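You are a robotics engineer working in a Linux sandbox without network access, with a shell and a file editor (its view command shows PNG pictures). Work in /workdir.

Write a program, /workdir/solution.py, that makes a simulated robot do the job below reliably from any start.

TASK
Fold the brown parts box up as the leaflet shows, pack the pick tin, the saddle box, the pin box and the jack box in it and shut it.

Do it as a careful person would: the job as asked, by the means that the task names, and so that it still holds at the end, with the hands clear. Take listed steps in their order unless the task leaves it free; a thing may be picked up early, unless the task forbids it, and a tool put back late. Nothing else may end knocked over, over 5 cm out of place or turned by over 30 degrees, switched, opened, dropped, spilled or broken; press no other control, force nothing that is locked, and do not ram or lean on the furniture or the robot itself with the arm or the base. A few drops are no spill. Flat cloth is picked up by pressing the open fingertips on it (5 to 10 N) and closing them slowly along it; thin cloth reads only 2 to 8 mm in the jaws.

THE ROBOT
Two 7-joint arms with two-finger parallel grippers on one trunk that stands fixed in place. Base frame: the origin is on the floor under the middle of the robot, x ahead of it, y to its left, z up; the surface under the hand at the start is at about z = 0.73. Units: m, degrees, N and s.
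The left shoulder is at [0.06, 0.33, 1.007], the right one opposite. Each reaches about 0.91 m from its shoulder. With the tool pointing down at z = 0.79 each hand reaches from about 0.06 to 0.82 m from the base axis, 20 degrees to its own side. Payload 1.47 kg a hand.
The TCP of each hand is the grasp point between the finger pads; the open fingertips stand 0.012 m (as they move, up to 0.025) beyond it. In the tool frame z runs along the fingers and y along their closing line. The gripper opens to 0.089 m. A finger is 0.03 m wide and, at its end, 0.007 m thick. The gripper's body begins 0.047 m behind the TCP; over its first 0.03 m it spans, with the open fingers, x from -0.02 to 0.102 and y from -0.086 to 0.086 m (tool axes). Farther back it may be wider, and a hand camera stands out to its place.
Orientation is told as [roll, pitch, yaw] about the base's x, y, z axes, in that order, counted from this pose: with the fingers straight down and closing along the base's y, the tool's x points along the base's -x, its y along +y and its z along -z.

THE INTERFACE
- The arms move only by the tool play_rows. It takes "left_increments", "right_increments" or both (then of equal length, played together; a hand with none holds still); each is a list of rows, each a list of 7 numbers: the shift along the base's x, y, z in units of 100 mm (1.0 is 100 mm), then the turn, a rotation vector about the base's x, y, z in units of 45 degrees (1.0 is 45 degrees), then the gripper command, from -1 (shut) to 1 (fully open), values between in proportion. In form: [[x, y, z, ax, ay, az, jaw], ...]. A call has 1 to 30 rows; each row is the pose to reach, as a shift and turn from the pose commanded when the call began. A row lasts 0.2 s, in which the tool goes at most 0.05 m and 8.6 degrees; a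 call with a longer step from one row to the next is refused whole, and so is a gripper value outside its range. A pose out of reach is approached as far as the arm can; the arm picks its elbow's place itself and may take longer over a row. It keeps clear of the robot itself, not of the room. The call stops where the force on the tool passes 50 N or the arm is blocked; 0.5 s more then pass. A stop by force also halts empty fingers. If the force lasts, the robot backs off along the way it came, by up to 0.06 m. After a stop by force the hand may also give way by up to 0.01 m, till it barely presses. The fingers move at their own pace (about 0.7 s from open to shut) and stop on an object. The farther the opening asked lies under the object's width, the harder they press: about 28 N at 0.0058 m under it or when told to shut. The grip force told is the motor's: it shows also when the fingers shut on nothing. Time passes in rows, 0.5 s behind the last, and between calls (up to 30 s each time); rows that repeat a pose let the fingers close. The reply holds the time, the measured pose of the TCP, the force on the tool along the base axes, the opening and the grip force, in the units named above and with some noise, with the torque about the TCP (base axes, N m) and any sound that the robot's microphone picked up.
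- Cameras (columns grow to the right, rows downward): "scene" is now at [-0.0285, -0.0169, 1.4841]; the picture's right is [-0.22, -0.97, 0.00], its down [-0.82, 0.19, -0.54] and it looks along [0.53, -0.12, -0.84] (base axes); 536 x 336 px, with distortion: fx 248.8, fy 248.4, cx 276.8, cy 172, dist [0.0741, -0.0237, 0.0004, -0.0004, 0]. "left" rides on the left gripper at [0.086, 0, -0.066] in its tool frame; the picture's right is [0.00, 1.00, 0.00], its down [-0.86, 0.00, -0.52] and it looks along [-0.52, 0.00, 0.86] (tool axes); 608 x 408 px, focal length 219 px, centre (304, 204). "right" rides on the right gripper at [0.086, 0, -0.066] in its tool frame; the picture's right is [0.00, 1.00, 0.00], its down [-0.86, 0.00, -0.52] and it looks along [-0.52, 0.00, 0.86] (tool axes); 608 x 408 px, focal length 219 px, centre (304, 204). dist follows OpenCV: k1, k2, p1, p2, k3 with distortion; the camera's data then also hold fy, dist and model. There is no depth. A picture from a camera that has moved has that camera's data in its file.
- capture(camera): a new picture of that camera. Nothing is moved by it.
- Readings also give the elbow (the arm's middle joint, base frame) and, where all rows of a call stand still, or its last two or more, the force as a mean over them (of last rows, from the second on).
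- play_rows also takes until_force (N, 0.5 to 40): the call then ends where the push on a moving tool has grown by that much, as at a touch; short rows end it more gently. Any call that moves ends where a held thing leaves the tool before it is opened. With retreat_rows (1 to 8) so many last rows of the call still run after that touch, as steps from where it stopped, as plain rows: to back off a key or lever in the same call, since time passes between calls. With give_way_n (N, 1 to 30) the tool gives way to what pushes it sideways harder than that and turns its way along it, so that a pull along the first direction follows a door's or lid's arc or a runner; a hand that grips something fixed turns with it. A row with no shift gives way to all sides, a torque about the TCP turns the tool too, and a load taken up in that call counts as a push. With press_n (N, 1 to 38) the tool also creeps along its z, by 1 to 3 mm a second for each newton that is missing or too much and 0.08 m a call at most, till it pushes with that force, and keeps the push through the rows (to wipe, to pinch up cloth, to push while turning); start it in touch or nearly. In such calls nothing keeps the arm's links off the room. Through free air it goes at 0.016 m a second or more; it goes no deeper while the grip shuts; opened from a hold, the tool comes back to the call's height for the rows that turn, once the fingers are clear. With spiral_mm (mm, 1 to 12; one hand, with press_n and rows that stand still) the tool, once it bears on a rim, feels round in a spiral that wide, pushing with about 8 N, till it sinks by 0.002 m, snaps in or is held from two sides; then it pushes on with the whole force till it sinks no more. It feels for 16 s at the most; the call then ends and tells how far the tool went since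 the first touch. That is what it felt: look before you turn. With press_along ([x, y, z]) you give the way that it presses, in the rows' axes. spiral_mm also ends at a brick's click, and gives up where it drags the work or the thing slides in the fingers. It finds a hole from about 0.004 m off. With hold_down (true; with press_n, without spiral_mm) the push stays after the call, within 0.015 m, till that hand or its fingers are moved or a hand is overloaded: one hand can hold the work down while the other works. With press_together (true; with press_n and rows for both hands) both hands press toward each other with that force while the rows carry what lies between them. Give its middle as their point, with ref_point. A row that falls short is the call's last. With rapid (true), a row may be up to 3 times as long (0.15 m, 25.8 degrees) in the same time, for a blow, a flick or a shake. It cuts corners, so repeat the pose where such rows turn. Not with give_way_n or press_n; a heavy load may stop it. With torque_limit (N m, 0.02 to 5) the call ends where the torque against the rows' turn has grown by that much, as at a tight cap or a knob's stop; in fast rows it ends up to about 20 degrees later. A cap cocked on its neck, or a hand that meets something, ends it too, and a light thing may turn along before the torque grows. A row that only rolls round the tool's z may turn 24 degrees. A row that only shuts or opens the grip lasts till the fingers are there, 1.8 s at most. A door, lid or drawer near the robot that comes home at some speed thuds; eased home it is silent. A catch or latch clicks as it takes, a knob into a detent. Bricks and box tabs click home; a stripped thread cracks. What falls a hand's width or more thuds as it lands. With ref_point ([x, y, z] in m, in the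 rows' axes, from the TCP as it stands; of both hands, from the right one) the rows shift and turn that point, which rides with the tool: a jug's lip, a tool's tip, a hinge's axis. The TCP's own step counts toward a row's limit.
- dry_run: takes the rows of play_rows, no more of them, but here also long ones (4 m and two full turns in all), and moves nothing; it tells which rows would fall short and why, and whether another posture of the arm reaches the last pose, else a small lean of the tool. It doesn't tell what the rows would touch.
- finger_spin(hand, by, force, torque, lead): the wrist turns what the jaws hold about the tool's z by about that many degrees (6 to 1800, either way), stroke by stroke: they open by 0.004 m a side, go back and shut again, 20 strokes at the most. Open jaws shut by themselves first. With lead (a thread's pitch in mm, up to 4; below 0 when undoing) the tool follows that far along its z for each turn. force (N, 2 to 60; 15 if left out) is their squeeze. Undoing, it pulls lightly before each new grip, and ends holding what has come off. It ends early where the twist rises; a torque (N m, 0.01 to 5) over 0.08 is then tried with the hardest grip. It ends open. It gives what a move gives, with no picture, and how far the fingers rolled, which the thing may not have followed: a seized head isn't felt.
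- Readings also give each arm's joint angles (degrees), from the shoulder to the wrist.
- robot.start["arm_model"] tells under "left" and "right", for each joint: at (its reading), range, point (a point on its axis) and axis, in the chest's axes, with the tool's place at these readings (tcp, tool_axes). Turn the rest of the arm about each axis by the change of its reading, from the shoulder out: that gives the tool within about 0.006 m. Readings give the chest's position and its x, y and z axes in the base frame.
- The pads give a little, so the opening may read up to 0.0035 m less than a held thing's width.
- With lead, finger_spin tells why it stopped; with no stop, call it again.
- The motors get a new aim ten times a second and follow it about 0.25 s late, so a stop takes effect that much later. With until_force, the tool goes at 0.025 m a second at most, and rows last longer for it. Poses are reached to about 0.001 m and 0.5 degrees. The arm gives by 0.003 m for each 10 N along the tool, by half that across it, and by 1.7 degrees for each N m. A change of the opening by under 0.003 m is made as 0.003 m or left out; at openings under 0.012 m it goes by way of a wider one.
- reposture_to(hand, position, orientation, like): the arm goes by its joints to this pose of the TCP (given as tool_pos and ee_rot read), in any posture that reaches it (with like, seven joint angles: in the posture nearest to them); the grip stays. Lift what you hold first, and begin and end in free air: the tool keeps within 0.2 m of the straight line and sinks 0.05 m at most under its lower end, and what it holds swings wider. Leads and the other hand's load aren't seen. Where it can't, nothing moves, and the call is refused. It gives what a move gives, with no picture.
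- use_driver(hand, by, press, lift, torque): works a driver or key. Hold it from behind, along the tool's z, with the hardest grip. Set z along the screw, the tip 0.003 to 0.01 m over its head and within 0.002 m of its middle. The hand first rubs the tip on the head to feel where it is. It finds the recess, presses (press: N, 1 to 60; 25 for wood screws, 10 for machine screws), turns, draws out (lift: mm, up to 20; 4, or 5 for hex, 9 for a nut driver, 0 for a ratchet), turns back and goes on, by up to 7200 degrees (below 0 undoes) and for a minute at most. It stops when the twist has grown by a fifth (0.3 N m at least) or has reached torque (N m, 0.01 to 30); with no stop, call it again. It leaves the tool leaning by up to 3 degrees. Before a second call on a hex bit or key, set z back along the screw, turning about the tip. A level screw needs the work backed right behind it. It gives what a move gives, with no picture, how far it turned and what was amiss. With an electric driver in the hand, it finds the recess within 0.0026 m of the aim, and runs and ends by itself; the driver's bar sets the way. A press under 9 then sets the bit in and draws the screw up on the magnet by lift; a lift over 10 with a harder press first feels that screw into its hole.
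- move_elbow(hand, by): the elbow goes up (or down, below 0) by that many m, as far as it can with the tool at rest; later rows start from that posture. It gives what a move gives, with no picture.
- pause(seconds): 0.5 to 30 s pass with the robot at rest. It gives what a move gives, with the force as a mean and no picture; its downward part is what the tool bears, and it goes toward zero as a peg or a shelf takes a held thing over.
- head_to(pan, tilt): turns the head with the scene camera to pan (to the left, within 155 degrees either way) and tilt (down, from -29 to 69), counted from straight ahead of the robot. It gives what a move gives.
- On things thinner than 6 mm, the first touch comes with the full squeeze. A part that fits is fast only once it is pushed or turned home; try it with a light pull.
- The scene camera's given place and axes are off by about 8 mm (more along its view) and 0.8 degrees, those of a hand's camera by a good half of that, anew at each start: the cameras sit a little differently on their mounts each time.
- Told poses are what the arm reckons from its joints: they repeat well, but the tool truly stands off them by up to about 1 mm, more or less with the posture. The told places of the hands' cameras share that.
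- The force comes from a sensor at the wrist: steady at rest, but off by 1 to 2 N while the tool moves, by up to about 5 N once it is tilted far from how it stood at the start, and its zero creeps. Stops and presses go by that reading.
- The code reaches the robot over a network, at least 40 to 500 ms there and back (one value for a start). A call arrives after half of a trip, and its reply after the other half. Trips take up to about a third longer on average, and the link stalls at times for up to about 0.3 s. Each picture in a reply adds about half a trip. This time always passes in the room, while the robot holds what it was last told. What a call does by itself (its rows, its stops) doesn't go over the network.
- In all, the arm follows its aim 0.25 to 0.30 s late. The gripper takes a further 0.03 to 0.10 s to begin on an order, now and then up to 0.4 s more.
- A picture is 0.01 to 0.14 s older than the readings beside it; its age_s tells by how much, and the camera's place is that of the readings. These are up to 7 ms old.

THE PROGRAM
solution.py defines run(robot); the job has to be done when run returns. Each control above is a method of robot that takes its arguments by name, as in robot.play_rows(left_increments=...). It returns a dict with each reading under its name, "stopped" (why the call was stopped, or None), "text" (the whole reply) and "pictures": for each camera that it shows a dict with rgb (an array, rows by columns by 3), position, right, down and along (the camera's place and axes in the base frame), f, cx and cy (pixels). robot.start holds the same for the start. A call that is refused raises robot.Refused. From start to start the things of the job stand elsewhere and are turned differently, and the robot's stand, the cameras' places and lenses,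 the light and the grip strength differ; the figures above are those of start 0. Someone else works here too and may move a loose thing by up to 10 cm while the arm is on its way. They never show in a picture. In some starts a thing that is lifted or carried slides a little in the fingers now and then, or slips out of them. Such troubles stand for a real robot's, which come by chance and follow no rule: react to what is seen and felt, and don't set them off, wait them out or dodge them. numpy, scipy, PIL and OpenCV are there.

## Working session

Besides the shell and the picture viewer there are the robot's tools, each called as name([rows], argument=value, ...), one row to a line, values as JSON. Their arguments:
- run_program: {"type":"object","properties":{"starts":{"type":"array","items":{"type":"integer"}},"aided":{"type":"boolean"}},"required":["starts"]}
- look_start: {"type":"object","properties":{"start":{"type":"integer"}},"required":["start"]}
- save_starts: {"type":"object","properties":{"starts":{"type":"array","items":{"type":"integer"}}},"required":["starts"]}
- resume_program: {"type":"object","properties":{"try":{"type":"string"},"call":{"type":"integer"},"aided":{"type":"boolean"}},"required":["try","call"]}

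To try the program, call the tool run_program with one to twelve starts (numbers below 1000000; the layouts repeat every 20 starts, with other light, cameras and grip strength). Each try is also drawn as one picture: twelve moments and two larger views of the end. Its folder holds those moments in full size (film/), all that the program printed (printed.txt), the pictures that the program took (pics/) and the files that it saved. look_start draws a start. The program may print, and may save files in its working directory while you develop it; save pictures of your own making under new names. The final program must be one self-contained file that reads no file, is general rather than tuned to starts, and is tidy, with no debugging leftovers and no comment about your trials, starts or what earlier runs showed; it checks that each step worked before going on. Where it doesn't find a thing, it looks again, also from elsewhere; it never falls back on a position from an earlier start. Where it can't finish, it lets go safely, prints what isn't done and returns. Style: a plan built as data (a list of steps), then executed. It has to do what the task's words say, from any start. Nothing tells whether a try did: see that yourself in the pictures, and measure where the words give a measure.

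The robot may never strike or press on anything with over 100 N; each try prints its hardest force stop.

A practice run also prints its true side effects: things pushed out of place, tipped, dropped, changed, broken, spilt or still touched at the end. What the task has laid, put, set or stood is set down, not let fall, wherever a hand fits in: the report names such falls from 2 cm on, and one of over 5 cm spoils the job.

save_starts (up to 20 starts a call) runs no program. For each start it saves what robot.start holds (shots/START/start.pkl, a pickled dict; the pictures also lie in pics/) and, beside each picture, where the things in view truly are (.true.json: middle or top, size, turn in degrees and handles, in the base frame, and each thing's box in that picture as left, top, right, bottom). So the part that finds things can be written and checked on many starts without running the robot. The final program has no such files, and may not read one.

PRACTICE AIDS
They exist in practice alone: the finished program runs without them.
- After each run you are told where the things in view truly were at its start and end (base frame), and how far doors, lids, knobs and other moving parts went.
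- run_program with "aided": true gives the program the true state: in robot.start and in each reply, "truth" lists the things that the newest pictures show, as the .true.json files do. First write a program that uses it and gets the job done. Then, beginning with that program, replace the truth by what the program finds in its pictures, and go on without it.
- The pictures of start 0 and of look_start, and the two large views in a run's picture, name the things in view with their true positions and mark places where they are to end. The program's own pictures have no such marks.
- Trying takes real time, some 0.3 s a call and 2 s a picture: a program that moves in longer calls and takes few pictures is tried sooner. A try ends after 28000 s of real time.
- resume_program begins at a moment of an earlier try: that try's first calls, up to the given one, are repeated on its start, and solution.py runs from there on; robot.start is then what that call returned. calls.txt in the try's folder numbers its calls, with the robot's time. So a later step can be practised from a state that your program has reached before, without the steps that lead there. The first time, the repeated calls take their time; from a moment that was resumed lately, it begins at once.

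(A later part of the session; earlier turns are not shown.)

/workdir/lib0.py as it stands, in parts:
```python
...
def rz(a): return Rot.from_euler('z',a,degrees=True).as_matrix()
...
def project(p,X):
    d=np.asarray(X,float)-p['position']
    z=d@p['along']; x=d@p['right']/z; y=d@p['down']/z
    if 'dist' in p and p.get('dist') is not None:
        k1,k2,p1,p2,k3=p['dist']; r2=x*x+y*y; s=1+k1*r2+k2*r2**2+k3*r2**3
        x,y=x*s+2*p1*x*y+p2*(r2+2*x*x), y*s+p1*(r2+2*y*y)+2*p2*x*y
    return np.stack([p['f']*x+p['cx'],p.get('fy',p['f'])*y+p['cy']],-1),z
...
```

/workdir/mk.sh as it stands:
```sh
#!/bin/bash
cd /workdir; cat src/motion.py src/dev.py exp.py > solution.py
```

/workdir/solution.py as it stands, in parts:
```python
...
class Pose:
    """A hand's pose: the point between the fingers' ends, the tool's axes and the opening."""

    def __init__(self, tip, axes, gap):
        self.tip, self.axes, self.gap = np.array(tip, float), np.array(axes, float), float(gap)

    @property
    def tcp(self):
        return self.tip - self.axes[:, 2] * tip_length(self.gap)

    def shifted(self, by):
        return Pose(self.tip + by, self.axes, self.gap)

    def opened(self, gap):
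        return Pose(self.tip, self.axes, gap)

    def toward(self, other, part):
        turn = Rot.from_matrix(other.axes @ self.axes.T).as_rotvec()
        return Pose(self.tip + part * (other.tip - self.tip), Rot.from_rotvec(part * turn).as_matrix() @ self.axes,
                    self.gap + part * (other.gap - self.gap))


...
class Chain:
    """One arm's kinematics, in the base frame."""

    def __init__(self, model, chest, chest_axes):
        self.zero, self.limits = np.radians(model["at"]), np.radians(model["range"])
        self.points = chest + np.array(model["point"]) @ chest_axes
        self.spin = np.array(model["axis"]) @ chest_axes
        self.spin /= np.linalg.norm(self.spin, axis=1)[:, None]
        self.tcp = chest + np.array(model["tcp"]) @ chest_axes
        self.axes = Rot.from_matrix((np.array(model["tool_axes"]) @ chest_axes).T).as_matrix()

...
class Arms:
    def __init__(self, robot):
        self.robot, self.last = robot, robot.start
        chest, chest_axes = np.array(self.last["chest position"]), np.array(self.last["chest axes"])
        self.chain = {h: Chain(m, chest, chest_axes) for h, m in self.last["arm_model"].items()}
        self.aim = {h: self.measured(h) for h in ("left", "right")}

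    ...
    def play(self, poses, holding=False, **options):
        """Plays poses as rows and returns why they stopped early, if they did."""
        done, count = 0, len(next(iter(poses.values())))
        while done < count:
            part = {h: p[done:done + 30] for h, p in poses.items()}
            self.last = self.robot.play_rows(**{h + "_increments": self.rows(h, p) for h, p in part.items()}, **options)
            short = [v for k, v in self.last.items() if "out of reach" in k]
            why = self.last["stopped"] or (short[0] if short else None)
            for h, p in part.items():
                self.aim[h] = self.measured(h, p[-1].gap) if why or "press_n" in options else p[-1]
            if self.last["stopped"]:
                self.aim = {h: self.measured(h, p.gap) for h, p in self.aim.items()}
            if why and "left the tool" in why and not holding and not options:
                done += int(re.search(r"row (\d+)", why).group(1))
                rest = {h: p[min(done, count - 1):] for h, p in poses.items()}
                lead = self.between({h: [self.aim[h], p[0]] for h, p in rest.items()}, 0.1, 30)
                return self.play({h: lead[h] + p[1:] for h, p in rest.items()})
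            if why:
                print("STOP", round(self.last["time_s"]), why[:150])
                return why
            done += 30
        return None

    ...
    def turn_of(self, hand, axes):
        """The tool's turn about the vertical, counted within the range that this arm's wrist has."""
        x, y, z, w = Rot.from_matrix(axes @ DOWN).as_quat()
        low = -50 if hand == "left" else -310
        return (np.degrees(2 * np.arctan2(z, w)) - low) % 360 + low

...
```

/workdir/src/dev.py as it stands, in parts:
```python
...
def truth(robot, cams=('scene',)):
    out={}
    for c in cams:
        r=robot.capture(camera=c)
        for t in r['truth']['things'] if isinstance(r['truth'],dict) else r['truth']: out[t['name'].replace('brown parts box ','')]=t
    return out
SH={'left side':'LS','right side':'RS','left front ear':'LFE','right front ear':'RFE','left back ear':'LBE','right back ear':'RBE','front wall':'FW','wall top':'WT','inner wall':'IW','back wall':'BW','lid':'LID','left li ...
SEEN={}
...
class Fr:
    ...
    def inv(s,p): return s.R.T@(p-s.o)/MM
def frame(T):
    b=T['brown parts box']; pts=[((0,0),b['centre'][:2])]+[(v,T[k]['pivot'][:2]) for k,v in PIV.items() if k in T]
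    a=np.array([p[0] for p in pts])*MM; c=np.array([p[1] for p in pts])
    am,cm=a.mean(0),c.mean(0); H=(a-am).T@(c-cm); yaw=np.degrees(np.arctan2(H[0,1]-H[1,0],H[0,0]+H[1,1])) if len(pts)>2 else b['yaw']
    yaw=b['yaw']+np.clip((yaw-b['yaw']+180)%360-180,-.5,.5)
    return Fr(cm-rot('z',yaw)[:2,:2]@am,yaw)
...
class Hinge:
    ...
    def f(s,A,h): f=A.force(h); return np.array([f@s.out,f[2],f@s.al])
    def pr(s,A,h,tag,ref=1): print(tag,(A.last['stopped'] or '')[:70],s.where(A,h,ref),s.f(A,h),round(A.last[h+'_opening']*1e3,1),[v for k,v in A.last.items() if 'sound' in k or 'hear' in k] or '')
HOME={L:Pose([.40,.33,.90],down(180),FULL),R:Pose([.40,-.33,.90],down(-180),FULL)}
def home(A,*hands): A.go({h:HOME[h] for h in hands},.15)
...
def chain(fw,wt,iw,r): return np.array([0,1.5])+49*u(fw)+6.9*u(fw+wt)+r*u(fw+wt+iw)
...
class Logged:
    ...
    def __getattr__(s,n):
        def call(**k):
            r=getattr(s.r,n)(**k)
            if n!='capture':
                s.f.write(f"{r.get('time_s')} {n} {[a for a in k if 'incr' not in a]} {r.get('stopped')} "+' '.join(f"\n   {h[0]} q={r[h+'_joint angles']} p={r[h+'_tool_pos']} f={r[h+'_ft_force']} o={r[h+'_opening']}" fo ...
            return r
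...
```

View /workdir/v/a.png

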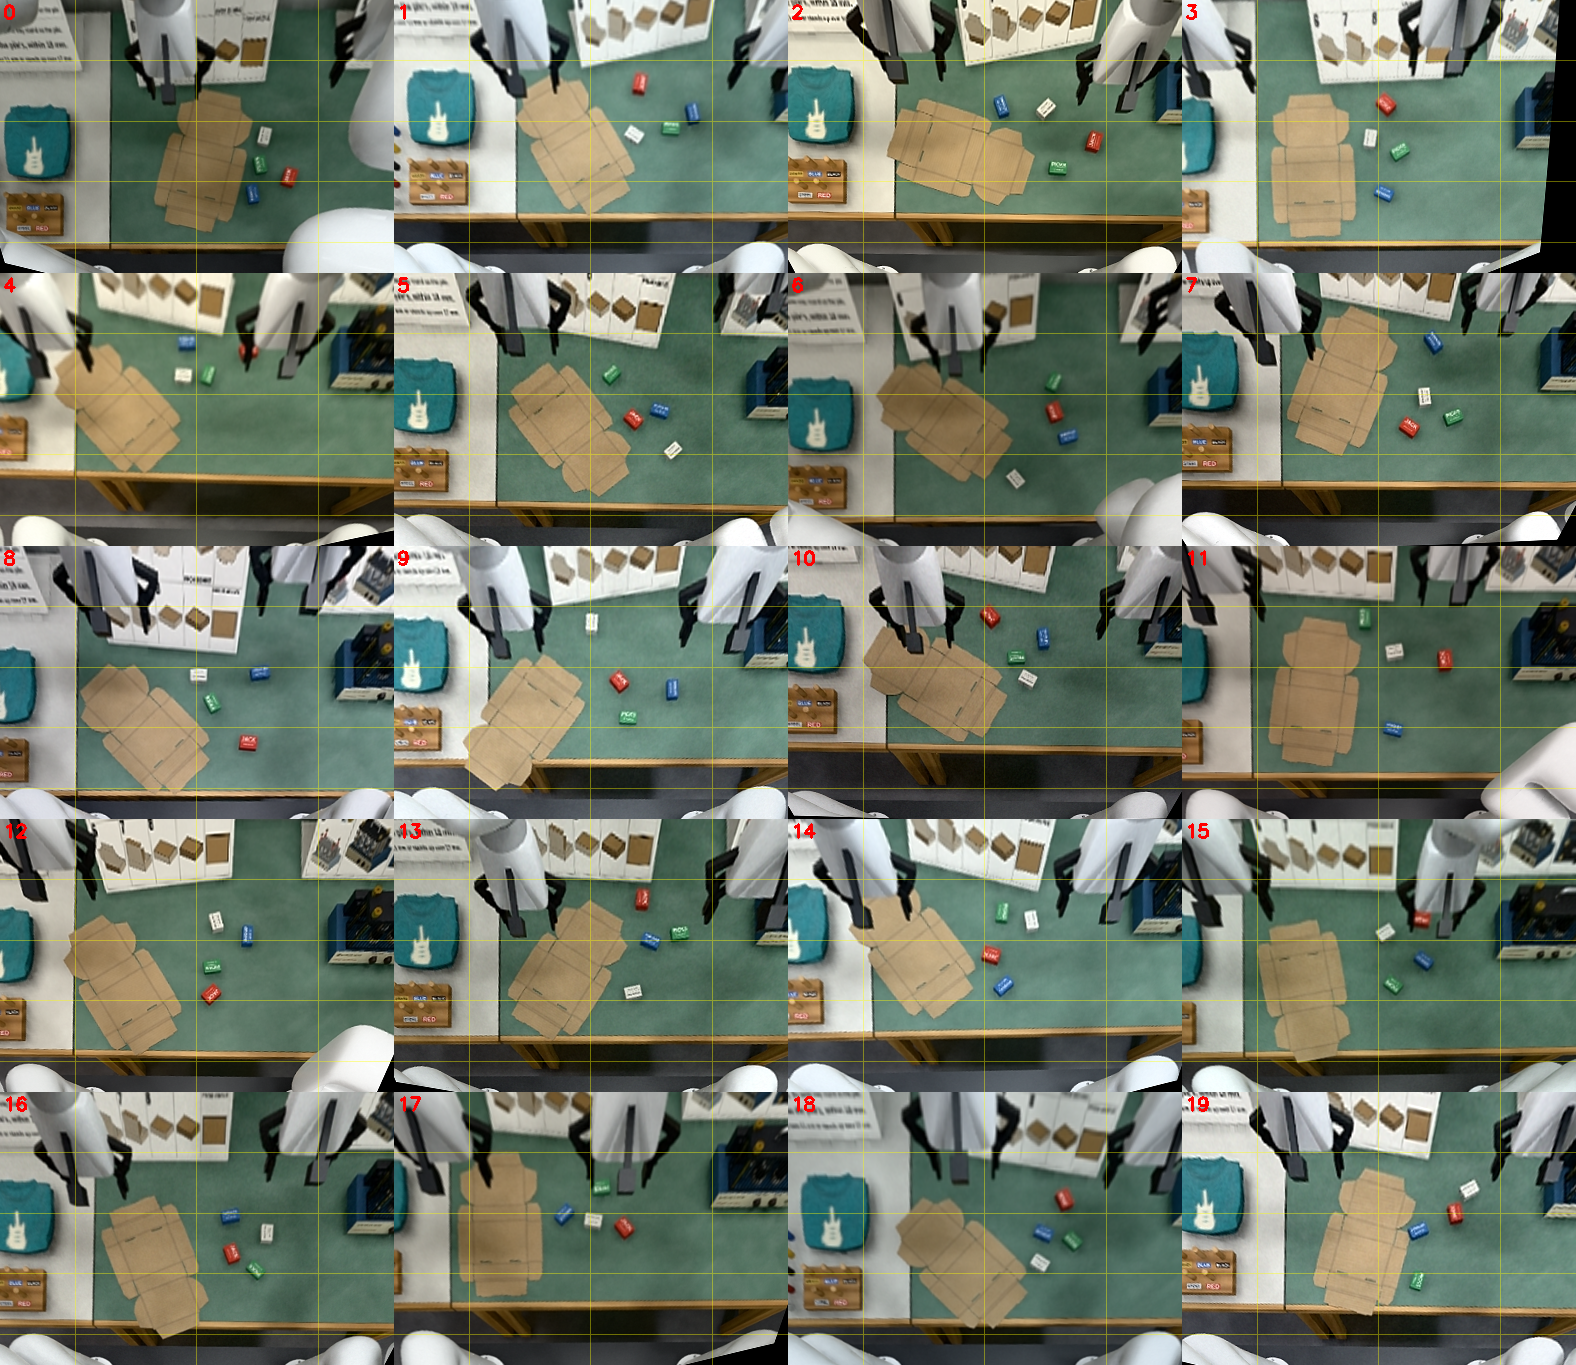

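```bash
cd /workdir && cat > v/col.py <<'E'
import sys; sys.path.insert(0,'/workdir')
from lib0 import *
import glob
np.set_printoptions(precision=2,suppress=True,linewidth=200)
rows={}
for n in range(20):
    s=pickle.load(open(f'shots/{n}/start.pkl','rb'))
    for cam in ('scene','left','right'):
        p=s['pictures'][cam]; t=json.load(open(f'shots/{n}/pics/000_{cam}.true.json')); T={x['name']:x for x in (t['things'] if isinstance(t,dict) else t)}
        rgb=p['rgb'].astype('f4')+1; ch=np.dstack([np.log(rgb[...,0]/rgb[...,1]),np.log(rgb[...,2]/rgb[...,1]),np.log(rgb[...,1])])
        def samp(X):
            uv,z=project(p,X); uv=uv.reshape(-1,2).astype(int); ok=(uv[:,0]>=0)&(uv[:,0]<rgb.shape[1])&(uv[:,1]>=0)&(uv[:,1]<rgb.shape[0]); return ch[uv[ok,1],uv[ok,0]]
        g=np.stack(np.meshgrid(np.linspace(.36,.62,40),np.linspace(-.45,0,40),[.73]),-1)
        m=samp(g); m=m[(m[:,0]<-.12)&(m[:,2]>3.5)]
        if len(m)<50: continue
        mat=np.median(m,0); rows.setdefault('mat',[]).append(mat); rows.setdefault('matsd',[]).append(1.48*np.median(abs(m-mat),0))
        for k in ('brown parts box','pick tin','saddle box','pin box','jack box'):
            if k in T:
                b=T[k]; g=np.stack(np.meshgrid(np.linspace(-.35,.35,15)*b['size'][0],np.linspace(-.35,.35,15)*b['size'][1],[b['size'][2]/2]),-1)@rz(b['yaw']).T+b['centre']
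                if cam=='scene' and k!='brown parts box': continue
                v=samp(g)
                if len(v)>100: rows.setdefault(k,[]).append(np.median(v,0)-mat)
    print(n,round(s['pictures']['scene']['f']),round(s['pictures']['left']['f']),round(s['pictures']['right']['f']),s['pictures']['scene']['rgb'].shape,s['pictures']['left']['rgb'].shape,s['pictures']['scene'].get('model'),s['pictures']['left'].get('dist'),s['pictures']['scene']['position'],end=' | ')
    print([T[k]['size'] for k in ('brown parts box','pick tin') if k in T])
for k,v in rows.items():
    v=np.array(v); print(k,len(v),np.percentile(v,[0,10,50,90,100],axis=0).T.round(2).tolist())
E
python3 v/col.py
```

```text
0 249 219 219 (336, 536, 3) (408, 608, 3) radial None [-0.03 -0.02  1.48] | [[0.173, 0.138, 0.003], [0.056, 0.038, 0.016]]
1 214 219 219 (336, 536, 3) (408, 608, 3) radial None [-0.02 -0.01  1.49] | [[0.173, 0.138, 0.003], [0.056, 0.038, 0.016]]
2 278 219 219 (336, 536, 3) (408, 608, 3) radial None [-0.02 -0.    1.49] | [[0.173, 0.138, 0.003], [0.056, 0.038, 0.016]]
3 271 219 219 (336, 536, 3) (408, 608, 3) radial None [-0.03  0.02  1.48] | [[0.173, 0.138, 0.003], [0.056, 0.038, 0.016]]
4 214 219 219 (336, 536, 3) (408, 608, 3) radial None [-0.02  0.02  1.49] | [[0.173, 0.138, 0.003], [0.056, 0.038, 0.016]]
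5 233 219 219 (336, 536, 3) (408, 608, 3) radial None [-0.02  0.    1.49] | [[0.173, 0.138, 0.003], [0.056, 0.038, 0.016]]
6 212 219 219 (336, 536, 3) (408, 608, 3) radial None [-0.03  0.    1.48] | [[0.173, 0.138, 0.003], [0.056, 0.038, 0.016]]
7 282 219 219 (336, 536, 3) (408, 608, 3) radial None [-0.02  0.    1.49] | [[0.173, 0.138, 0.003], [0.056, 0.038, 0.016]]
8 205 219 219 (336, 536, 3) (408, 608, 3) radial None [-0.03 -0.01  1.48] | [[0.173, 0.138, 0.003], [0.056, 0.038, 0.016]]
9 211 219 219 (336, 536, 3) (408, 608, 3) radial None [-0.03  0.02  1.49] | [[0.173, 0.138, 0.003], [0.056, 0.038, 0.016]]
10 279 219 219 (336, 536, 3) (408, 608, 3) radial None [-0.02 -0.    1.49] | [[0.173, 0.138, 0.003], [0.056, 0.038, 0.016]]
11 245 219 219 (336, 536, 3) (408, 608, 3) radial None [-0.02  0.    1.49] | [[0.173, 0.138, 0.003], [0.056, 0.038, 0.016]]
12 272 219 219 (336, 536, 3) (408, 608, 3) radial None [-0.02  0.01  1.49] | [[0.173, 0.138, 0.003], [0.056, 0.038, 0.016]]
13 252 219 219 (336, 536, 3) (408, 608, 3) radial None [-0.02 -0.01  1.49] | [[0.173, 0.138, 0.003], [0.056, 0.038, 0.016]]
14 229 219 219 (336, 536, 3) (408, 608, 3) radial None [-0.03  0.02  1.49] | [[0.173, 0.138, 0.003], [0.056, 0.038, 0.016]]
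15 210 219 219 (336, 536, 3) (408, 608, 3) radial None [-0.02 -0.    1.49] | [[0.173, 0.138, 0.003], [0.056, 0.038, 0.016]]
16 277 219 219 (336, 536, 3) (408, 608, 3) radial None [-0.02 -0.    1.49] | [[0.173, 0.138, 0.003], [0.056, 0.038, 0.016]]
17 243 219 219 (336, 536, 3) (408, 608, 3) radial None [-0.02  0.02  1.49] | [[0.173, 0.138, 0.003], [0.056, 0.038, 0.016]]
18 202 219 219 (336, 536, 3) (408, 608, 3) radial None [-0.03 -0.01  1.48] | [[0.173, 0.138, 0.003], [0.056, 0.038, 0.016]]
19 213 219 219 (336, 536, 3) (408, 608, 3) radial None [-0.03 -0.02  1.49] | [[0.173, 0.138, 0.003], [0.056, 0.038, 0.016]]
mat 60 [[-0.39, -0.32, -0.27, -0.21, -0.15], [-0.23, -0.19, -0.15, -0.09, -0.05], [4.39, 4.64, 4.89, 5.01, 5.11]]
matsd 60 [[0.01, 0.02, 0.02, 0.03, 0.06], [0.01, 0.01, 0.02, 0.02, 0.04], [0.04, 0.06, 0.09, 0.12, 0.14]]
brown parts box 59 [[0.39, 0.39, 0.41, 0.47, 0.57], [-0.21, -0.17, -0.16, -0.15, -0.14], [0.07, 0.17, 0.25, 0.29, 0.35]]
pick tin 39 [[-0.44, -0.29, -0.17, -0.07, -0.03], [-0.31, -0.22, -0.16, -0.12, -0.08], [-1.14, 0.07, 0.2, 0.29, 0.37]]
saddle box 39 [[-0.39, -0.19, -0.06, 0.02, 0.34], [-0.45, 0.37, 0.43, 0.52, 0.59], [-1.51, -0.24, -0.05, 0.08, 0.18]]
pin box 39 [[-0.37, 0.23, 0.25, 0.27, 0.32], [-0.62, 0.06, 0.08, 0.11, 0.14], [-1.88, 0.49, 0.56, 0.62, 0.66]]
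jack box 39 [[-0.11, 0.77, 0.96, 1.07, 1.27], [-0.15, -0.04, 0.01, 0.04, 0.2], [-2.56, -0.59, -0.27, -0.14, 0.07]]
```

```bash
cd /workdir && cp -r src src_old && cp exp.py src_old/exp056.py
cat > src/head.py <<'E'
"""Folds the parts box as its leaflet shows, packs the four parts and shuts the lid.

The job is the list PLAN at the end of this file. Each step has a test, made on what the cameras and the
fingers report, and is repeated until that test holds. Points in the base frame are in m; points in a Frame
or at a Hinge are in mm; angles are in degrees.
"""
import re
from collections import namedtuple

import cv2
import numpy as np
from scipy.spatial.transform import Rotation as Rot

MM = 1e-3
TABLE = 0.73
LEFT, RIGHT = "left", "right"
HANDS = (LEFT, RIGHT)
SIGN = {LEFT: 1, RIGHT: -1}
OTHER = {LEFT: RIGHT, RIGHT: LEFT}
UP = np.array([0.0, 0.0, 1.0])
DOWN = np.diag([-1.0, 1.0, -1.0])
FULL = 0.0889

# Length, width and height of each part, and its place in the box.
PARTS = {"saddle box": (58, 34, 17), "pin box": (52, 36, 16), "pick tin": (56, 38, 16), "jack box": (54, 40, 18)}
SLOTS = {"saddle box": (-36, 28), "pin box": (38, 28), "pick tin": (37, -22), "jack box": (-38, -22)}


class Trouble(Exception):
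    """Something did not go as planned; the step is begun again after a new look."""

E
cat > src/motion.py <<'E'

# ---------------------------------------------------------------- geometry

def rot(axis, angle):
    return Rot.from_euler(axis, angle, degrees=True).as_matrix()


def unit(angle):
    return np.array([np.cos(np.radians(angle)), np.sin(np.radians(angle))])


def bearing(vector):
    return np.degrees(np.arctan2(vector[1], vector[0]))


def wrap(angle, period=360):
    return (angle + period / 2) % period - period / 2


def tool(yaw, lean=0, toward=0):
    """Axes of a tool that points down, is turned by yaw and leans its body toward a bearing."""
    return rot("z", toward) @ rot("y", lean) @ rot("z", yaw - toward) @ DOWN


def tip_length(gap):
    """How far the fingers' ends stand beyond the TCP at this opening."""
    return np.sqrt(0.055 ** 2 - (0.03547 - (FULL - gap) / 2) ** 2) - 0.03004


class Pose:
    """A hand's pose: the point between the fingers' ends, the tool's axes and the opening."""

    def __init__(self, tip, axes, gap):
        self.tip, self.axes, self.gap = np.array(tip, float), np.array(axes, float), float(gap)

    @property
    def tcp(self):
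        return self.tip - self.axes[:, 2] * tip_length(self.gap)

    def shifted(self, by):
        return Pose(self.tip + by, self.axes, self.gap)

    def backed(self, mm):
        return self.shifted(-mm * MM * self.axes[:, 2])

    def opened(self, mm):
        return Pose(self.tip, self.axes, min(mm * MM, FULL))

    def swung(self, point, axis, angle):
        turn = Rot.from_rotvec(np.radians(angle) * np.asarray(axis)).as_matrix()
        return Pose(point + turn @ (self.tip - point), turn @ self.axes, self.gap)

    def toward(self, other, part):
        turn = Rot.from_rotvec(part * Rot.from_matrix(other.axes @ self.axes.T).as_rotvec()).as_matrix()
        return Pose(self.tip + part * (other.tip - self.tip), turn @ self.axes, self.gap + part * (other.gap - self.gap))


class Frame:
    """A place and a turn on the table."""

    def __init__(self, x, y, yaw):
        self.origin, self.yaw, self.axes = np.array([x, y, TABLE]), yaw, rot("z", yaw)

    def point(self, x, y, z=0):
        return self.origin + self.axes @ np.array([x, y, z]) * MM

    def local(self, point):
        return (point - self.origin) @ self.axes / MM

    def pose(self, x, y, z, axes, gap=0):
        return Pose(self.point(x, y, z), self.axes @ axes, min(gap * MM, FULL))

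    def distance(self, other):
        return np.linalg.norm(self.origin - other.origin) / MM


class Hinge:
    """A crease as one hand works on it: d runs outward from the crease, z up from the table.

    The fingers close across the crease, and the hand leans outward.
    """

    def __init__(self, frame, at, outward, hand):
        self.origin, self.hand = frame.point(*at), hand
        self.out = frame.axes @ np.r_[unit(outward), 0]

    def centred(self, d, z, lean, gap=0):
        """The pose with the middle between the fingers' ends at (d, z)."""
        cos, sin = unit(lean)
        along, across = -(sin * self.out + cos * UP), SIGN[self.hand] * (sin * UP - cos * self.out)
        return Pose(self.origin + (d * self.out + z * UP) * MM, np.c_[np.cross(across, along), across, along], gap * MM)

    def pose(self, d, z, lean, gap):
        """The pose with the outer finger's end at (d, z)."""
        cos, sin = unit(lean)
        return self.centred(d - cos * gap / 2, z + sin * gap / 2, lean, gap)

    def spanning(self, inner, outer):
        """The pose with the two fingers' ends at these points."""
        span = np.subtract(inner, outer)
        return self.pose(*outer, 180 - bearing(span) % 360, np.hypot(*span))

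    def under(self, angle, radius, lean, gap=24):
        """The outer finger bears the panel, raised to this angle, from below."""
        return self.pose(*(radius * unit(angle) + 1.5 * unit(angle - 90) + (0, 1.5)), lean, gap)

    def astride(self, angle, gap, radius=22):
        """The fingers lie along both faces of the panel, raised to this angle."""
        return self.centred(*(radius * unit(angle) + (0, 1.5)), 90 - angle, gap)

    def outer_finger(self, pose):
        """(d, z) of the outer finger's end in this pose."""
        end = (pose.tip - SIGN[self.hand] * pose.axes[:, 1] * pose.gap / 2 - self.origin) / MM
        return np.array([end @ self.out, end[2]])


# ---------------------------------------------------------------- the arms

class Chain:
    """One arm's kinematics, in the base frame."""

    def __init__(self, model, chest, chest_axes):
        self.zero, self.limits = np.radians(model["at"]), np.radians(model["range"])
        self.points = chest + np.array(model["point"]) @ chest_axes
        self.spin = np.array(model["axis"]) @ chest_axes
        self.spin /= np.linalg.norm(self.spin, axis=1)[:, None]
        self.tcp = chest + np.array(model["tcp"]) @ chest_axes
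        self.axes = Rot.from_matrix((np.array(model["tool_axes"]) @ chest_axes).T).as_matrix()
        self.shoulder = self.points[0]

    def forward(self, q):
        turns = Rot.from_rotvec(self.spin * (q - self.zero)[:, None]).as_matrix()
        r, t, points, spins = np.eye(3), np.zeros(3), [], []
        for turn, point, spin in zip(turns, self.points, self.spin):
            points.append(r @ point + t)
            spins.append(r @ spin)
            r, t = r @ turn, t + r @ (point - turn @ point)
        return r @ self.tcp + t, r @ self.axes, np.array(points), np.array(spins)

    def solve(self, pose, q, rest):
        """Joint angles near q that reach the pose, drawn toward the rest posture; None if there are none."""
        weight = np.array([0.3, 0.3, 1.0, 0.0, 0.3, 0.1, 0.02])
        for step in range(60):
            tcp, axes, points, spins = self.forward(q)
            error = np.r_[pose.tcp - tcp, 0.3 * Rot.from_matrix(pose.axes @ axes.T).as_rotvec()]
            if step > 20 and np.linalg.norm(error) < 5e-4:
                return q
            jacobian = np.vstack([np.cross(spins, tcp - points).T, 0.3 * spins.T])
            inverse = jacobian.T @ np.linalg.inv(jacobian @ jacobian.T + 1e-4 * np.eye(6))
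            change = inverse @ error + (step < 20) * 0.5 * (np.eye(7) - inverse @ jacobian) @ (weight * (rest - q))
            change *= min(1.0, 0.4 / (np.abs(change).max() + 1e-9))
            q = np.clip(q + change, self.limits[:, 0] + 0.1, self.limits[:, 1] - 0.1)
        return None

    def posture(self, pose):
        """Joint angles with the elbow up, the forearm unrolled and the last joint near its middle, or None."""
        wrist = pose.tcp - 0.25 * pose.axes[:, 2] - self.shoulder
        rest = np.radians([bearing(wrist) * self.spin[0, 2], 15, 0, 115, 0, 60, 0])
        found = [self.solve(pose, np.r_[rest[:6], roll], rest) for roll in (0, 2, -2)]
        found = [q for q in found if q is not None]
        weight = np.array([0.3, 0.3, 1, 0, 0.5, 0.1, 0.1])
        return np.degrees(min(found, key=lambda q: weight @ (q - rest) ** 2)) if found else None

    def reaches(self, pose):
        """Whether the pose is reached with the elbow still bent and room left in the last joint."""
        q = self.posture(pose)
        return q is not None and q[3] > 50 and abs(q[6]) < 155


class Arms:
    """Moves the hands through poses and keeps track of what they were last told."""

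    def __init__(self, robot):
        self.robot, self.last, self.clicks = robot, robot.start, 0
        chest, chest_axes = np.array(self.last["chest position"]), np.array(self.last["chest axes"])
        self.chain = {h: Chain(self.last["arm_model"][h], chest, chest_axes) for h in HANDS}
        self.aim = {h: self.measured(h) for h in HANDS}

    def measured(self, hand, gap=None):
        axes = Rot.from_euler("xyz", self.last[hand + "_ee_rot"], degrees=True).as_matrix() @ DOWN
        gap = np.clip(self.last[hand + "_opening"], 0, FULL) if gap is None else gap
        return Pose(np.array(self.last[hand + "_tool_pos"]) + axes[:, 2] * tip_length(gap), axes, gap)

    def force(self, hand):
        return np.array(self.last[hand + "_ft_force"])

    def opening(self, hand):
        return self.last[hand + "_opening"] / MM

    def note(self, reply):
        self.last = reply
        self.clicks += str(reply.get("heard", "")).count("click")

    def pause(self, seconds):
        self.note(self.robot.pause(seconds=seconds))

    def settle(self, *hands):
        """Takes the measured poses as the aims, as the robot does after a stop."""
        for hand in hands:
            self.aim[hand] = self.measured(hand, self.aim[hand].gap)

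    def rows(self, hand, poses):
        base = self.aim[hand]
        return [np.r_[(p.tcp - base.tcp) * 10, Rot.from_matrix(p.axes @ base.axes.T).as_rotvec(degrees=True) / 45,
                      np.clip(2 * p.gap / FULL - 1, -1, 1)].tolist() for p in poses]

    def play(self, poses, carrying=False, **options):
        """Plays one pose a row. Card that slides off a fingertip is no loss unless the hand is carrying it."""
        while len(next(iter(poses.values()))):
            part, poses = {h: p[:30] for h, p in poses.items()}, {h: p[30:] for h, p in poses.items()}
            self.note(self.robot.play_rows(**{h + "_increments": self.rows(h, p) for h, p in part.items()}, **options))
            self.aim.update({h: p[-1] for h, p in part.items()})
            why = self.last["stopped"] or next((key for key in self.last if "out of reach" in key), None)
            if why or options:
                self.settle(*(HANDS if self.last["stopped"] else part))
            if why and (carrying or options or "left the tool" not in why):
                raise Trouble(why)
            if why:
                row = int(re.search(r"row (\d+)", why).group(1))
                rest = {h: p[min(row, len(p) - 1):] + poses[h] for h, p in part.items()}
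                lead = self.between({h: [self.aim[h], p[0]] for h, p in rest.items()}, 0.1, 30)
                poses = {h: lead[h] + p[1:] for h, p in rest.items()}

    @staticmethod
    def between(ways, speed, turn):
        """Rows along the hands' waypoints, within a speed (m/s) and a rate of turn (degrees/s)."""
        poses = {h: [] for h in ways}
        for i in range(len(next(iter(ways.values()))) - 1):
            seconds = max(max(np.linalg.norm(b.tcp - a.tcp) / speed, np.linalg.norm(b.tip - a.tip) / speed,
                              np.degrees(Rot.from_matrix(b.axes @ a.axes.T).magnitude()) / turn, abs(b.gap - a.gap) / 0.1)
                          for a, b in (w[i:i + 2] for w in ways.values()))
            count = int(np.ceil(seconds / 0.2 - 1e-6))
            for h, w in ways.items():
                poses[h] += [w[i].toward(w[i + 1], (k + 1) / count) for k in range(count)]
        return {h: p or [ways[h][-1]] for h, p in poses.items()}

    def move(self, ways, speed=0.2, turn=40, wait=0, rest=0, **options):
        """Moves each hand through its pose or list of poses, with still rows before (wait) and after (rest)."""
        ways = {h: w if isinstance(w, list) else [w] for h, w in ways.items()}
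        poses = self.between({h: [self.aim[h]] + w for h, w in ways.items()}, speed, turn)
        self.play({h: [self.aim[h]] * wait + p + [p[-1]] * rest for h, p in poses.items()}, **options)

    @staticmethod
    def turn_of(hand, axes):
        """The tool's turn about the vertical, counted within the range that this arm's wrist has."""
        _, _, z, w = Rot.from_matrix(axes @ DOWN).as_quat()
        middle = 130 * SIGN[hand]
        return middle + wrap(np.degrees(2 * np.arctan2(z, w)) - middle)

    def way(self, hand, pose, height):
        """Waypoints up to a height (mm), across with the wrist turning the way that it can, and down to the pose."""
        high = [Pose([*p.tip[:2], max(p.tip[2], TABLE + height * MM)], p.axes, p.gap) for p in (self.aim[hand], pose)]
        turns = [self.turn_of(hand, p.axes) for p in high]
        leans = [Pose(p.tip, p.axes @ DOWN @ rot("z", -t), p.gap) for p, t in zip(high, turns)]
        way = []
        for part in np.linspace(0, 1, 5):
            p = leans[0].toward(leans[1], part)
            way.append(Pose(p.tip, p.axes @ rot("z", np.interp(part, (0, 1), turns)) @ DOWN, p.gap))
        return way + [high[1].toward(pose, 0.85), pose]

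    def go(self, poses, height=100, **options):
        self.move({h: self.way(h, p, height) for h, p in poses.items()}, speed=0.22, turn=42, **options)

    def straighten(self, hand, pose):
        """Brings the arm by its joints to the pose, in its usual posture, unless it stands so already."""
        like = self.chain[hand].posture(pose)
        if like is None or np.abs(like - self.last[hand + "_joint angles"]).max() < 12:
            return
        tcp = Pose(pose.tip, pose.axes, self.aim[hand].gap).tcp
        angles = Rot.from_matrix(pose.axes @ DOWN).as_euler("xyz", degrees=True)
        try:
            self.note(self.robot.reposture_to(hand=hand, position=tcp.tolist(), orientation=angles.tolist(), like=like.tolist()))
        except self.robot.Refused:
            return
        self.settle(hand)

E
python3 - <<'E'
import pickle,numpy as np
s=pickle.load(open('/workdir/shots/0/start.pkl','rb'))
for h in ('left','right'):
    m=s['arm_model'][h]; print(np.round(m['range']).tolist(), np.round(m['point'],3).tolist()[:2], np.round(m['axis'],2).tolist()[:1])
E
```

```text
[[-175.0, 175.0], [-116.0, 118.0], [-175.0, 175.0], [-3.0, 181.0], [-175.0, 175.0], [-95.0, 178.0], [-175.0, 175.0]] [[0.06, 0.33, 0.0], [0.06, 0.33, 0.0]] [[0.0, 0.0, -1.0]]
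[[-175.0, 175.0], [-116.0, 118.0], [-175.0, 175.0], [-3.0, 181.0], [-175.0, 175.0], [-95.0, 178.0], [-175.0, 175.0]] [[0.06, -0.33, 0.0], [0.06, -0.33, 0.0]] [[0.0, 0.0, 1.0]]
```

```bash
cd /workdir && cat > src/vision.py <<'E'

# ---------------------------------------------------------------- the things

class Box(Frame):
    """The parts box: the place of its floor, the angle of each crease, and how far the tray is tipped back."""

    def __init__(self, x, y, yaw, angles):
        super().__init__(x, y, yaw)
        self.angles = dict(angles)

    def __getitem__(self, name):
        return self.angles.get(name, 0.0)

    @property
    def tipped(self):
        return self["tray"] > 20

    def outline(self):
        """Corner points that span the box, in its own frame."""
        front = -75 if self["front wall"] > 60 else -175
        return np.array([(x * s, y, 0) for s in (-1, 1) for x, y in ((83, front), (125, max(front, -125)), (123, 222), (70, 287))])


class Part(Frame):
    def __init__(self, x, y, yaw, size):
        super().__init__(x, y, yaw)
        self.size = size


# ---------------------------------------------------------------- the cameras

class View:
    """One picture, with its camera's place."""

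    def __init__(self, camera, picture):
        self.camera, self.picture = camera, picture
        self.position = np.array(picture["position"], float)
        self.axes = np.array([picture["right"], picture["down"], picture["along"]], float)
        self.rgb = np.asarray(picture["rgb"], np.float32)
        smooth = np.log(cv2.GaussianBlur(self.rgb, (0, 0), 0.8) + 2)
        tint = smooth[..., [0, 2]] - smooth[..., [1]]
        greenish = (tint[..., 0] < -0.12) & (tint[..., 1] < 0.02) & (smooth[..., 1] > 4)
        self.tint = tint - np.median(tint[greenish], axis=0)
        self.light = smooth[..., 1] - np.median(smooth[..., 1][greenish])
        self.mat = (np.linalg.norm(self.tint, axis=2) < 0.11) & (self.light > -1)
        self.card = (np.linalg.norm(self.tint - (0.44, -0.18), axis=2) < 0.16) & (self.light > -1)

    def project(self, points):
        local = (points - self.position) @ self.axes.T
        x, y = (local[..., k] / np.maximum(local[..., 2], 1e-3) for k in (0, 1))
        if self.picture.get("dist") is not None:
            k1, k2, p1, p2, k3 = self.picture["dist"]
            r2 = x * x + y * y
            r2c = np.minimum(r2, 2.5)
            scale = 1 + r2c * (k1 + r2c * (k2 + r2c * k3))
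            x, y = x * scale + 2 * p1 * x * y + p2 * (r2 + 2 * x * x), y * scale + p1 * (r2 + 2 * y * y) + 2 * p2 * x * y
        p = self.picture
        return np.stack([p["f"] * x + p["cx"] - 0.5, p.get("fy", p["f"]) * y + p["cy"] - 0.5], -1)

    @staticmethod
    def sample(image, pixels):
        flat = np.clip(pixels, -1e4, 1e4).astype(np.float32)
        return cv2.remap(image.astype(np.float32), flat[..., 0], flat[..., 1], cv2.INTER_LINEAR)


class Mat:
    """The free part of the green mat: its near edge, its far end at the leaflet, and the room round each place."""

    STEP, X, Y = 0.005, np.arange(0.1, 1.0, 0.005), np.arange(-0.7, 0.6, 0.005)

    def __init__(self, views, box, parts):
        grid = np.stack(np.meshgrid(self.X, self.Y, [TABLE], indexing="ij"), -1)[:, :, 0]
        mat = np.any([v.sample(v.mat, v.project(grid)) > 0.5 for v in views], axis=0)
        mat = cv2.morphologyEx(mat.astype(np.uint8), cv2.MORPH_OPEN, np.ones((5, 5), np.uint8)) > 0
        middle = np.abs(self.Y + 0.2) < 0.2
        self.near = self.X[np.argmax(mat[:, middle].mean(axis=1) > 0.3)]
        local = box.local(grid)
        free = mat | (grid[..., 0] < self.near + 0.02) | ((np.abs(local[..., 0]) < 150) & (np.abs(local[..., 1] - 56) < 245))
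        for part in parts:
            free |= np.linalg.norm(grid[..., :2] - part.origin[:2] - (0.007, 0), axis=2) < 0.055
        taken = cv2.morphologyEx((~free).astype(np.uint8), cv2.MORPH_OPEN, np.ones((9, 9), np.uint8))
        self.distances = cv2.distanceTransform(1 - taken, cv2.DIST_L2, 5) * self.STEP
        ahead = taken[:, np.abs(self.Y - 0.02) < 0.2].any(axis=1) & (self.X > self.near + 0.3)
        self.far = self.X[np.argmax(ahead)] if ahead.any() else self.X[-1]

    def room(self, point):
        """The distance (m) from a point to the nearest thing that stands on or beside the mat."""
        return self.distances[np.abs(self.X - point[0]).argmin(), np.abs(self.Y - point[1]).argmin()]


class Eyes:
    def __init__(self, robot):
        self.robot = robot

    def view(self, camera):
        return View(camera, self.robot.capture(camera=camera)["pictures"][camera])

E
cat > src/job.py <<'E'

# ---------------------------------------------------------------- the job

SIDES = {-1: "left side", 1: "right side"}
WINGS = {-1: "left lid wing", 1: "right lid wing"}
EARS = {(-1, 1): "left back ear", (1, 1): "right back ear", (-1, -1): "left front ear", (1, -1): "right front ear"}
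ROLL = ("front wall", "wall top", "inner wall")
ASIDE = -0.32


def finger_reach(direction, lean):
    """How far (mm) the shut, chamfered fingers stand out from their end's middle toward a bearing in the (y, z) plane."""
    corners = [side * across * unit(-lean) + back * unit(90 - lean) for across, back in ((4, 0), (13, 9), (13, 30)) for side in (-1, 1)]
    return max(corner @ unit(direction) for corner in corners)


class Job:
    def __init__(self, robot):
        self.robot, self.arms, self.eyes = robot, Arms(robot), Eyes(robot)
        self.box, self.mat, self.views, self.parts = None, None, {}, {}
        self.carried, self.locked, self.wing_bends = None, False, {}

    # ------------------------------------------------------------ looking

    def lookout(self, hand):
        """A pose high beside the box, from which the hand's camera sees all of it and the arm hides nothing."""
        x, y, _ = self.box.point(0, 160 if self.box.tipped else 60) if self.box else (0.4, 0.08, 0)
        x = np.clip(x + 0.07, 0.42, min(0.58, self.mat.far - 0.14) if self.mat else 0.5)
        y = SIGN[hand] * np.clip(SIGN[hand] * y + 0.24, 0.12, 0.42)
        return Pose([x, y, TABLE + 0.22], tool(180, 20, 90 * SIGN[hand]), 0)

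    def withdraw(self, *hands):
        """Lifts the hands clear and takes them to their lookouts."""
        arms = self.arms
        low = [h for h in hands if arms.aim[h].tip[2] < TABLE + 0.06]
        if low:
            arms.move({h: arms.aim[h].shifted(0.05 * UP) for h in low}, speed=0.12)
            arms.settle(*low)
        arms.go({h: self.lookout(h) for h in hands}, 190)

    def look(self, bent=()):
        self.withdraw(*HANDS)
        for hand in HANDS:
            self.arms.straighten(hand, self.lookout(hand))
        self.views = {camera: self.eyes.view(camera) for camera in ("scene", *HANDS)}
        self.parts = {}
        self.box = self.eyes.find_box(list(self.views.values()), self.box, bent)

    def part(self, name):
        if name not in self.parts:
            self.parts[name] = self.eyes.find_part(list(self.views.values()), name, self.box)
        return self.parts[name]

    def survey(self):
        """Finds the flat blank, sets the cameras right by it, and maps the mat."""
        arms = self.arms
        arms.note(self.robot.head_to(pan=2, tilt=55))
        self.box = self.mat = None
        for hand in HANDS:
            arms.straighten(hand, self.lookout(hand))
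        self.look()
        views, target = list(self.views.values()), self.box.point(0, 50)
        for hand in HANDS:
            shoulder = arms.chain[hand].shoulder
            for turn in (50, 285):
                yaw = bearing(target - shoulder) + SIGN[hand] * turn
                reach = target[:2] - 0.035 * unit(yaw) - shoulder[:2]
                place = shoulder[:2] + reach * min(1, 0.56 / np.linalg.norm(reach))
                arms.go({hand: Pose([min(place[0], 0.52), place[1], TABLE + 0.2], tool(yaw), 0)}, 200)
                views.append(self.eyes.view(hand))
            if hand == RIGHT:
                views.append(self.eyes.view("scene"))
            self.withdraw(hand)
        self.box = self.eyes.calibrate(views, self.box)
        self.parts = {}
        parts = [self.part(name) for name in PARTS]
        self.mat = Mat([v for v in views if v.camera == "scene"], self.box, [p for p in parts if p])

    def approach(self, poses, height=100):
        """Takes the hands close to the box and makes sure that it has not been moved since the last look."""
        self.arms.go(poses, height)
        camera = OTHER[next(iter(poses))] if len(poses) == 1 else "scene"
        if self.eyes.moved(self.views[camera], self.eyes.view(camera), self.box):
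            raise Trouble("the box has been moved")

    def station(self, name):
        """Where the box is worked on, so that both hands reach and the lid stays clear of the leaflet."""
        near, far = self.mat.near, self.mat.far
        if name == "sides" and wrap(self.box.yaw) < 0:
            return Frame(min(max(0.42, near + 0.12), far - 0.32), 0.02, -90)
        if name == "sides":
            return Frame(min(max(0.45, near + 0.19), far - 0.21), 0.02, 90)
        if name == "wings":
            return Frame(max(min(0.575, far - 0.1), near + 0.27), -0.01, 78)
        return Frame(max(0.45, near + 0.135), {"walls": 0.02, "flap": -0.06, "packing": -0.03}[name], 0)

    def stands_at(self, name):
        goal = self.station(name)
        return self.box.distance(goal) < 35 and abs(wrap(self.box.yaw - goal.yaw)) < 12

    # ------------------------------------------------------------ the parts

    def choose_grip(self, name, part, upright):
        """The tool's turn and lean on the part that is within reach and keeps clearest of other things."""
        others = [p for p in map(self.part, PARTS) if p and p is not self.part(name)]
        choices = []
        for turn in (90, -90) if upright else (0, 90, 180, -90):
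            for lean in (0,) if upright else (0, 12, -12, 22, 32):
                pose = self.grip_pose(part, turn, lean, 14)
                across, camera = pose.axes[:, 1], pose.axes[:, 0]
                fingers = [pose.tip + side * across * (pose.gap / 2 + out * MM) + along * camera * MM
                           for side in (-1, 1) for out in (0, 12) for along in (-15, 0, 15)]
                squeeze = min((np.max(np.abs(p.local(f)[:2]) - np.array(p.size[:2]) / 2) for p in others for f in fingers), default=50)
                body = pose.backed(65).tip
                room = min(self.mat.room(p) for p in (body + 0.1 * camera, body + 0.08 * across, body - 0.08 * across))
                cost = abs(lean) + 8 * max(0, 6 - squeeze) + 2000 * max(0, 0.025 - room)
                choices.append((cost + abs(self.arms.turn_of(RIGHT, pose.axes) + (250 if upright else 130)) / 40, turn, lean))
        for _, turn, lean in sorted(choices):
            pose = self.grip_pose(part, turn, lean, 14)
            if self.arms.chain[RIGHT].reaches(pose) and self.arms.chain[RIGHT].reaches(pose.backed(60)):
                return turn, lean
        raise Trouble(f"the {name} is out of reach")

    @staticmethod
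    def grip_pose(part, turn, lean, slack):
        width = part.size[0 if turn % 180 else 1]
        return part.pose(0, 0, 4.5 + 15 * abs(unit(lean)[1]), tool(turn, lean, turn), width + slack)

    def pick_up(self, name, upright):
        """Grips the part after a last look from close above it; returns the part as found and the grip."""
        arms, part = self.arms, self.part(name)
        if part is None:
            raise Trouble(f"the {name} is not in sight")
        for _ in range(4):
            grip = self.choose_grip(name, part, upright)
            arms.go({RIGHT: self.grip_pose(part, *grip, 20).backed(60)}, 90)
            expected, part = part, self.eyes.find_part([self.eyes.view(RIGHT)], name, self.box)
            if part is None:
                raise Trouble(f"the {name} is no longer where it was")
            part = Part(*part.origin[:2], expected.yaw + wrap(part.yaw - expected.yaw, 180), part.size)
            if part.distance(expected) < 12 and abs(part.yaw - expected.yaw) < 12:
                break
        else:
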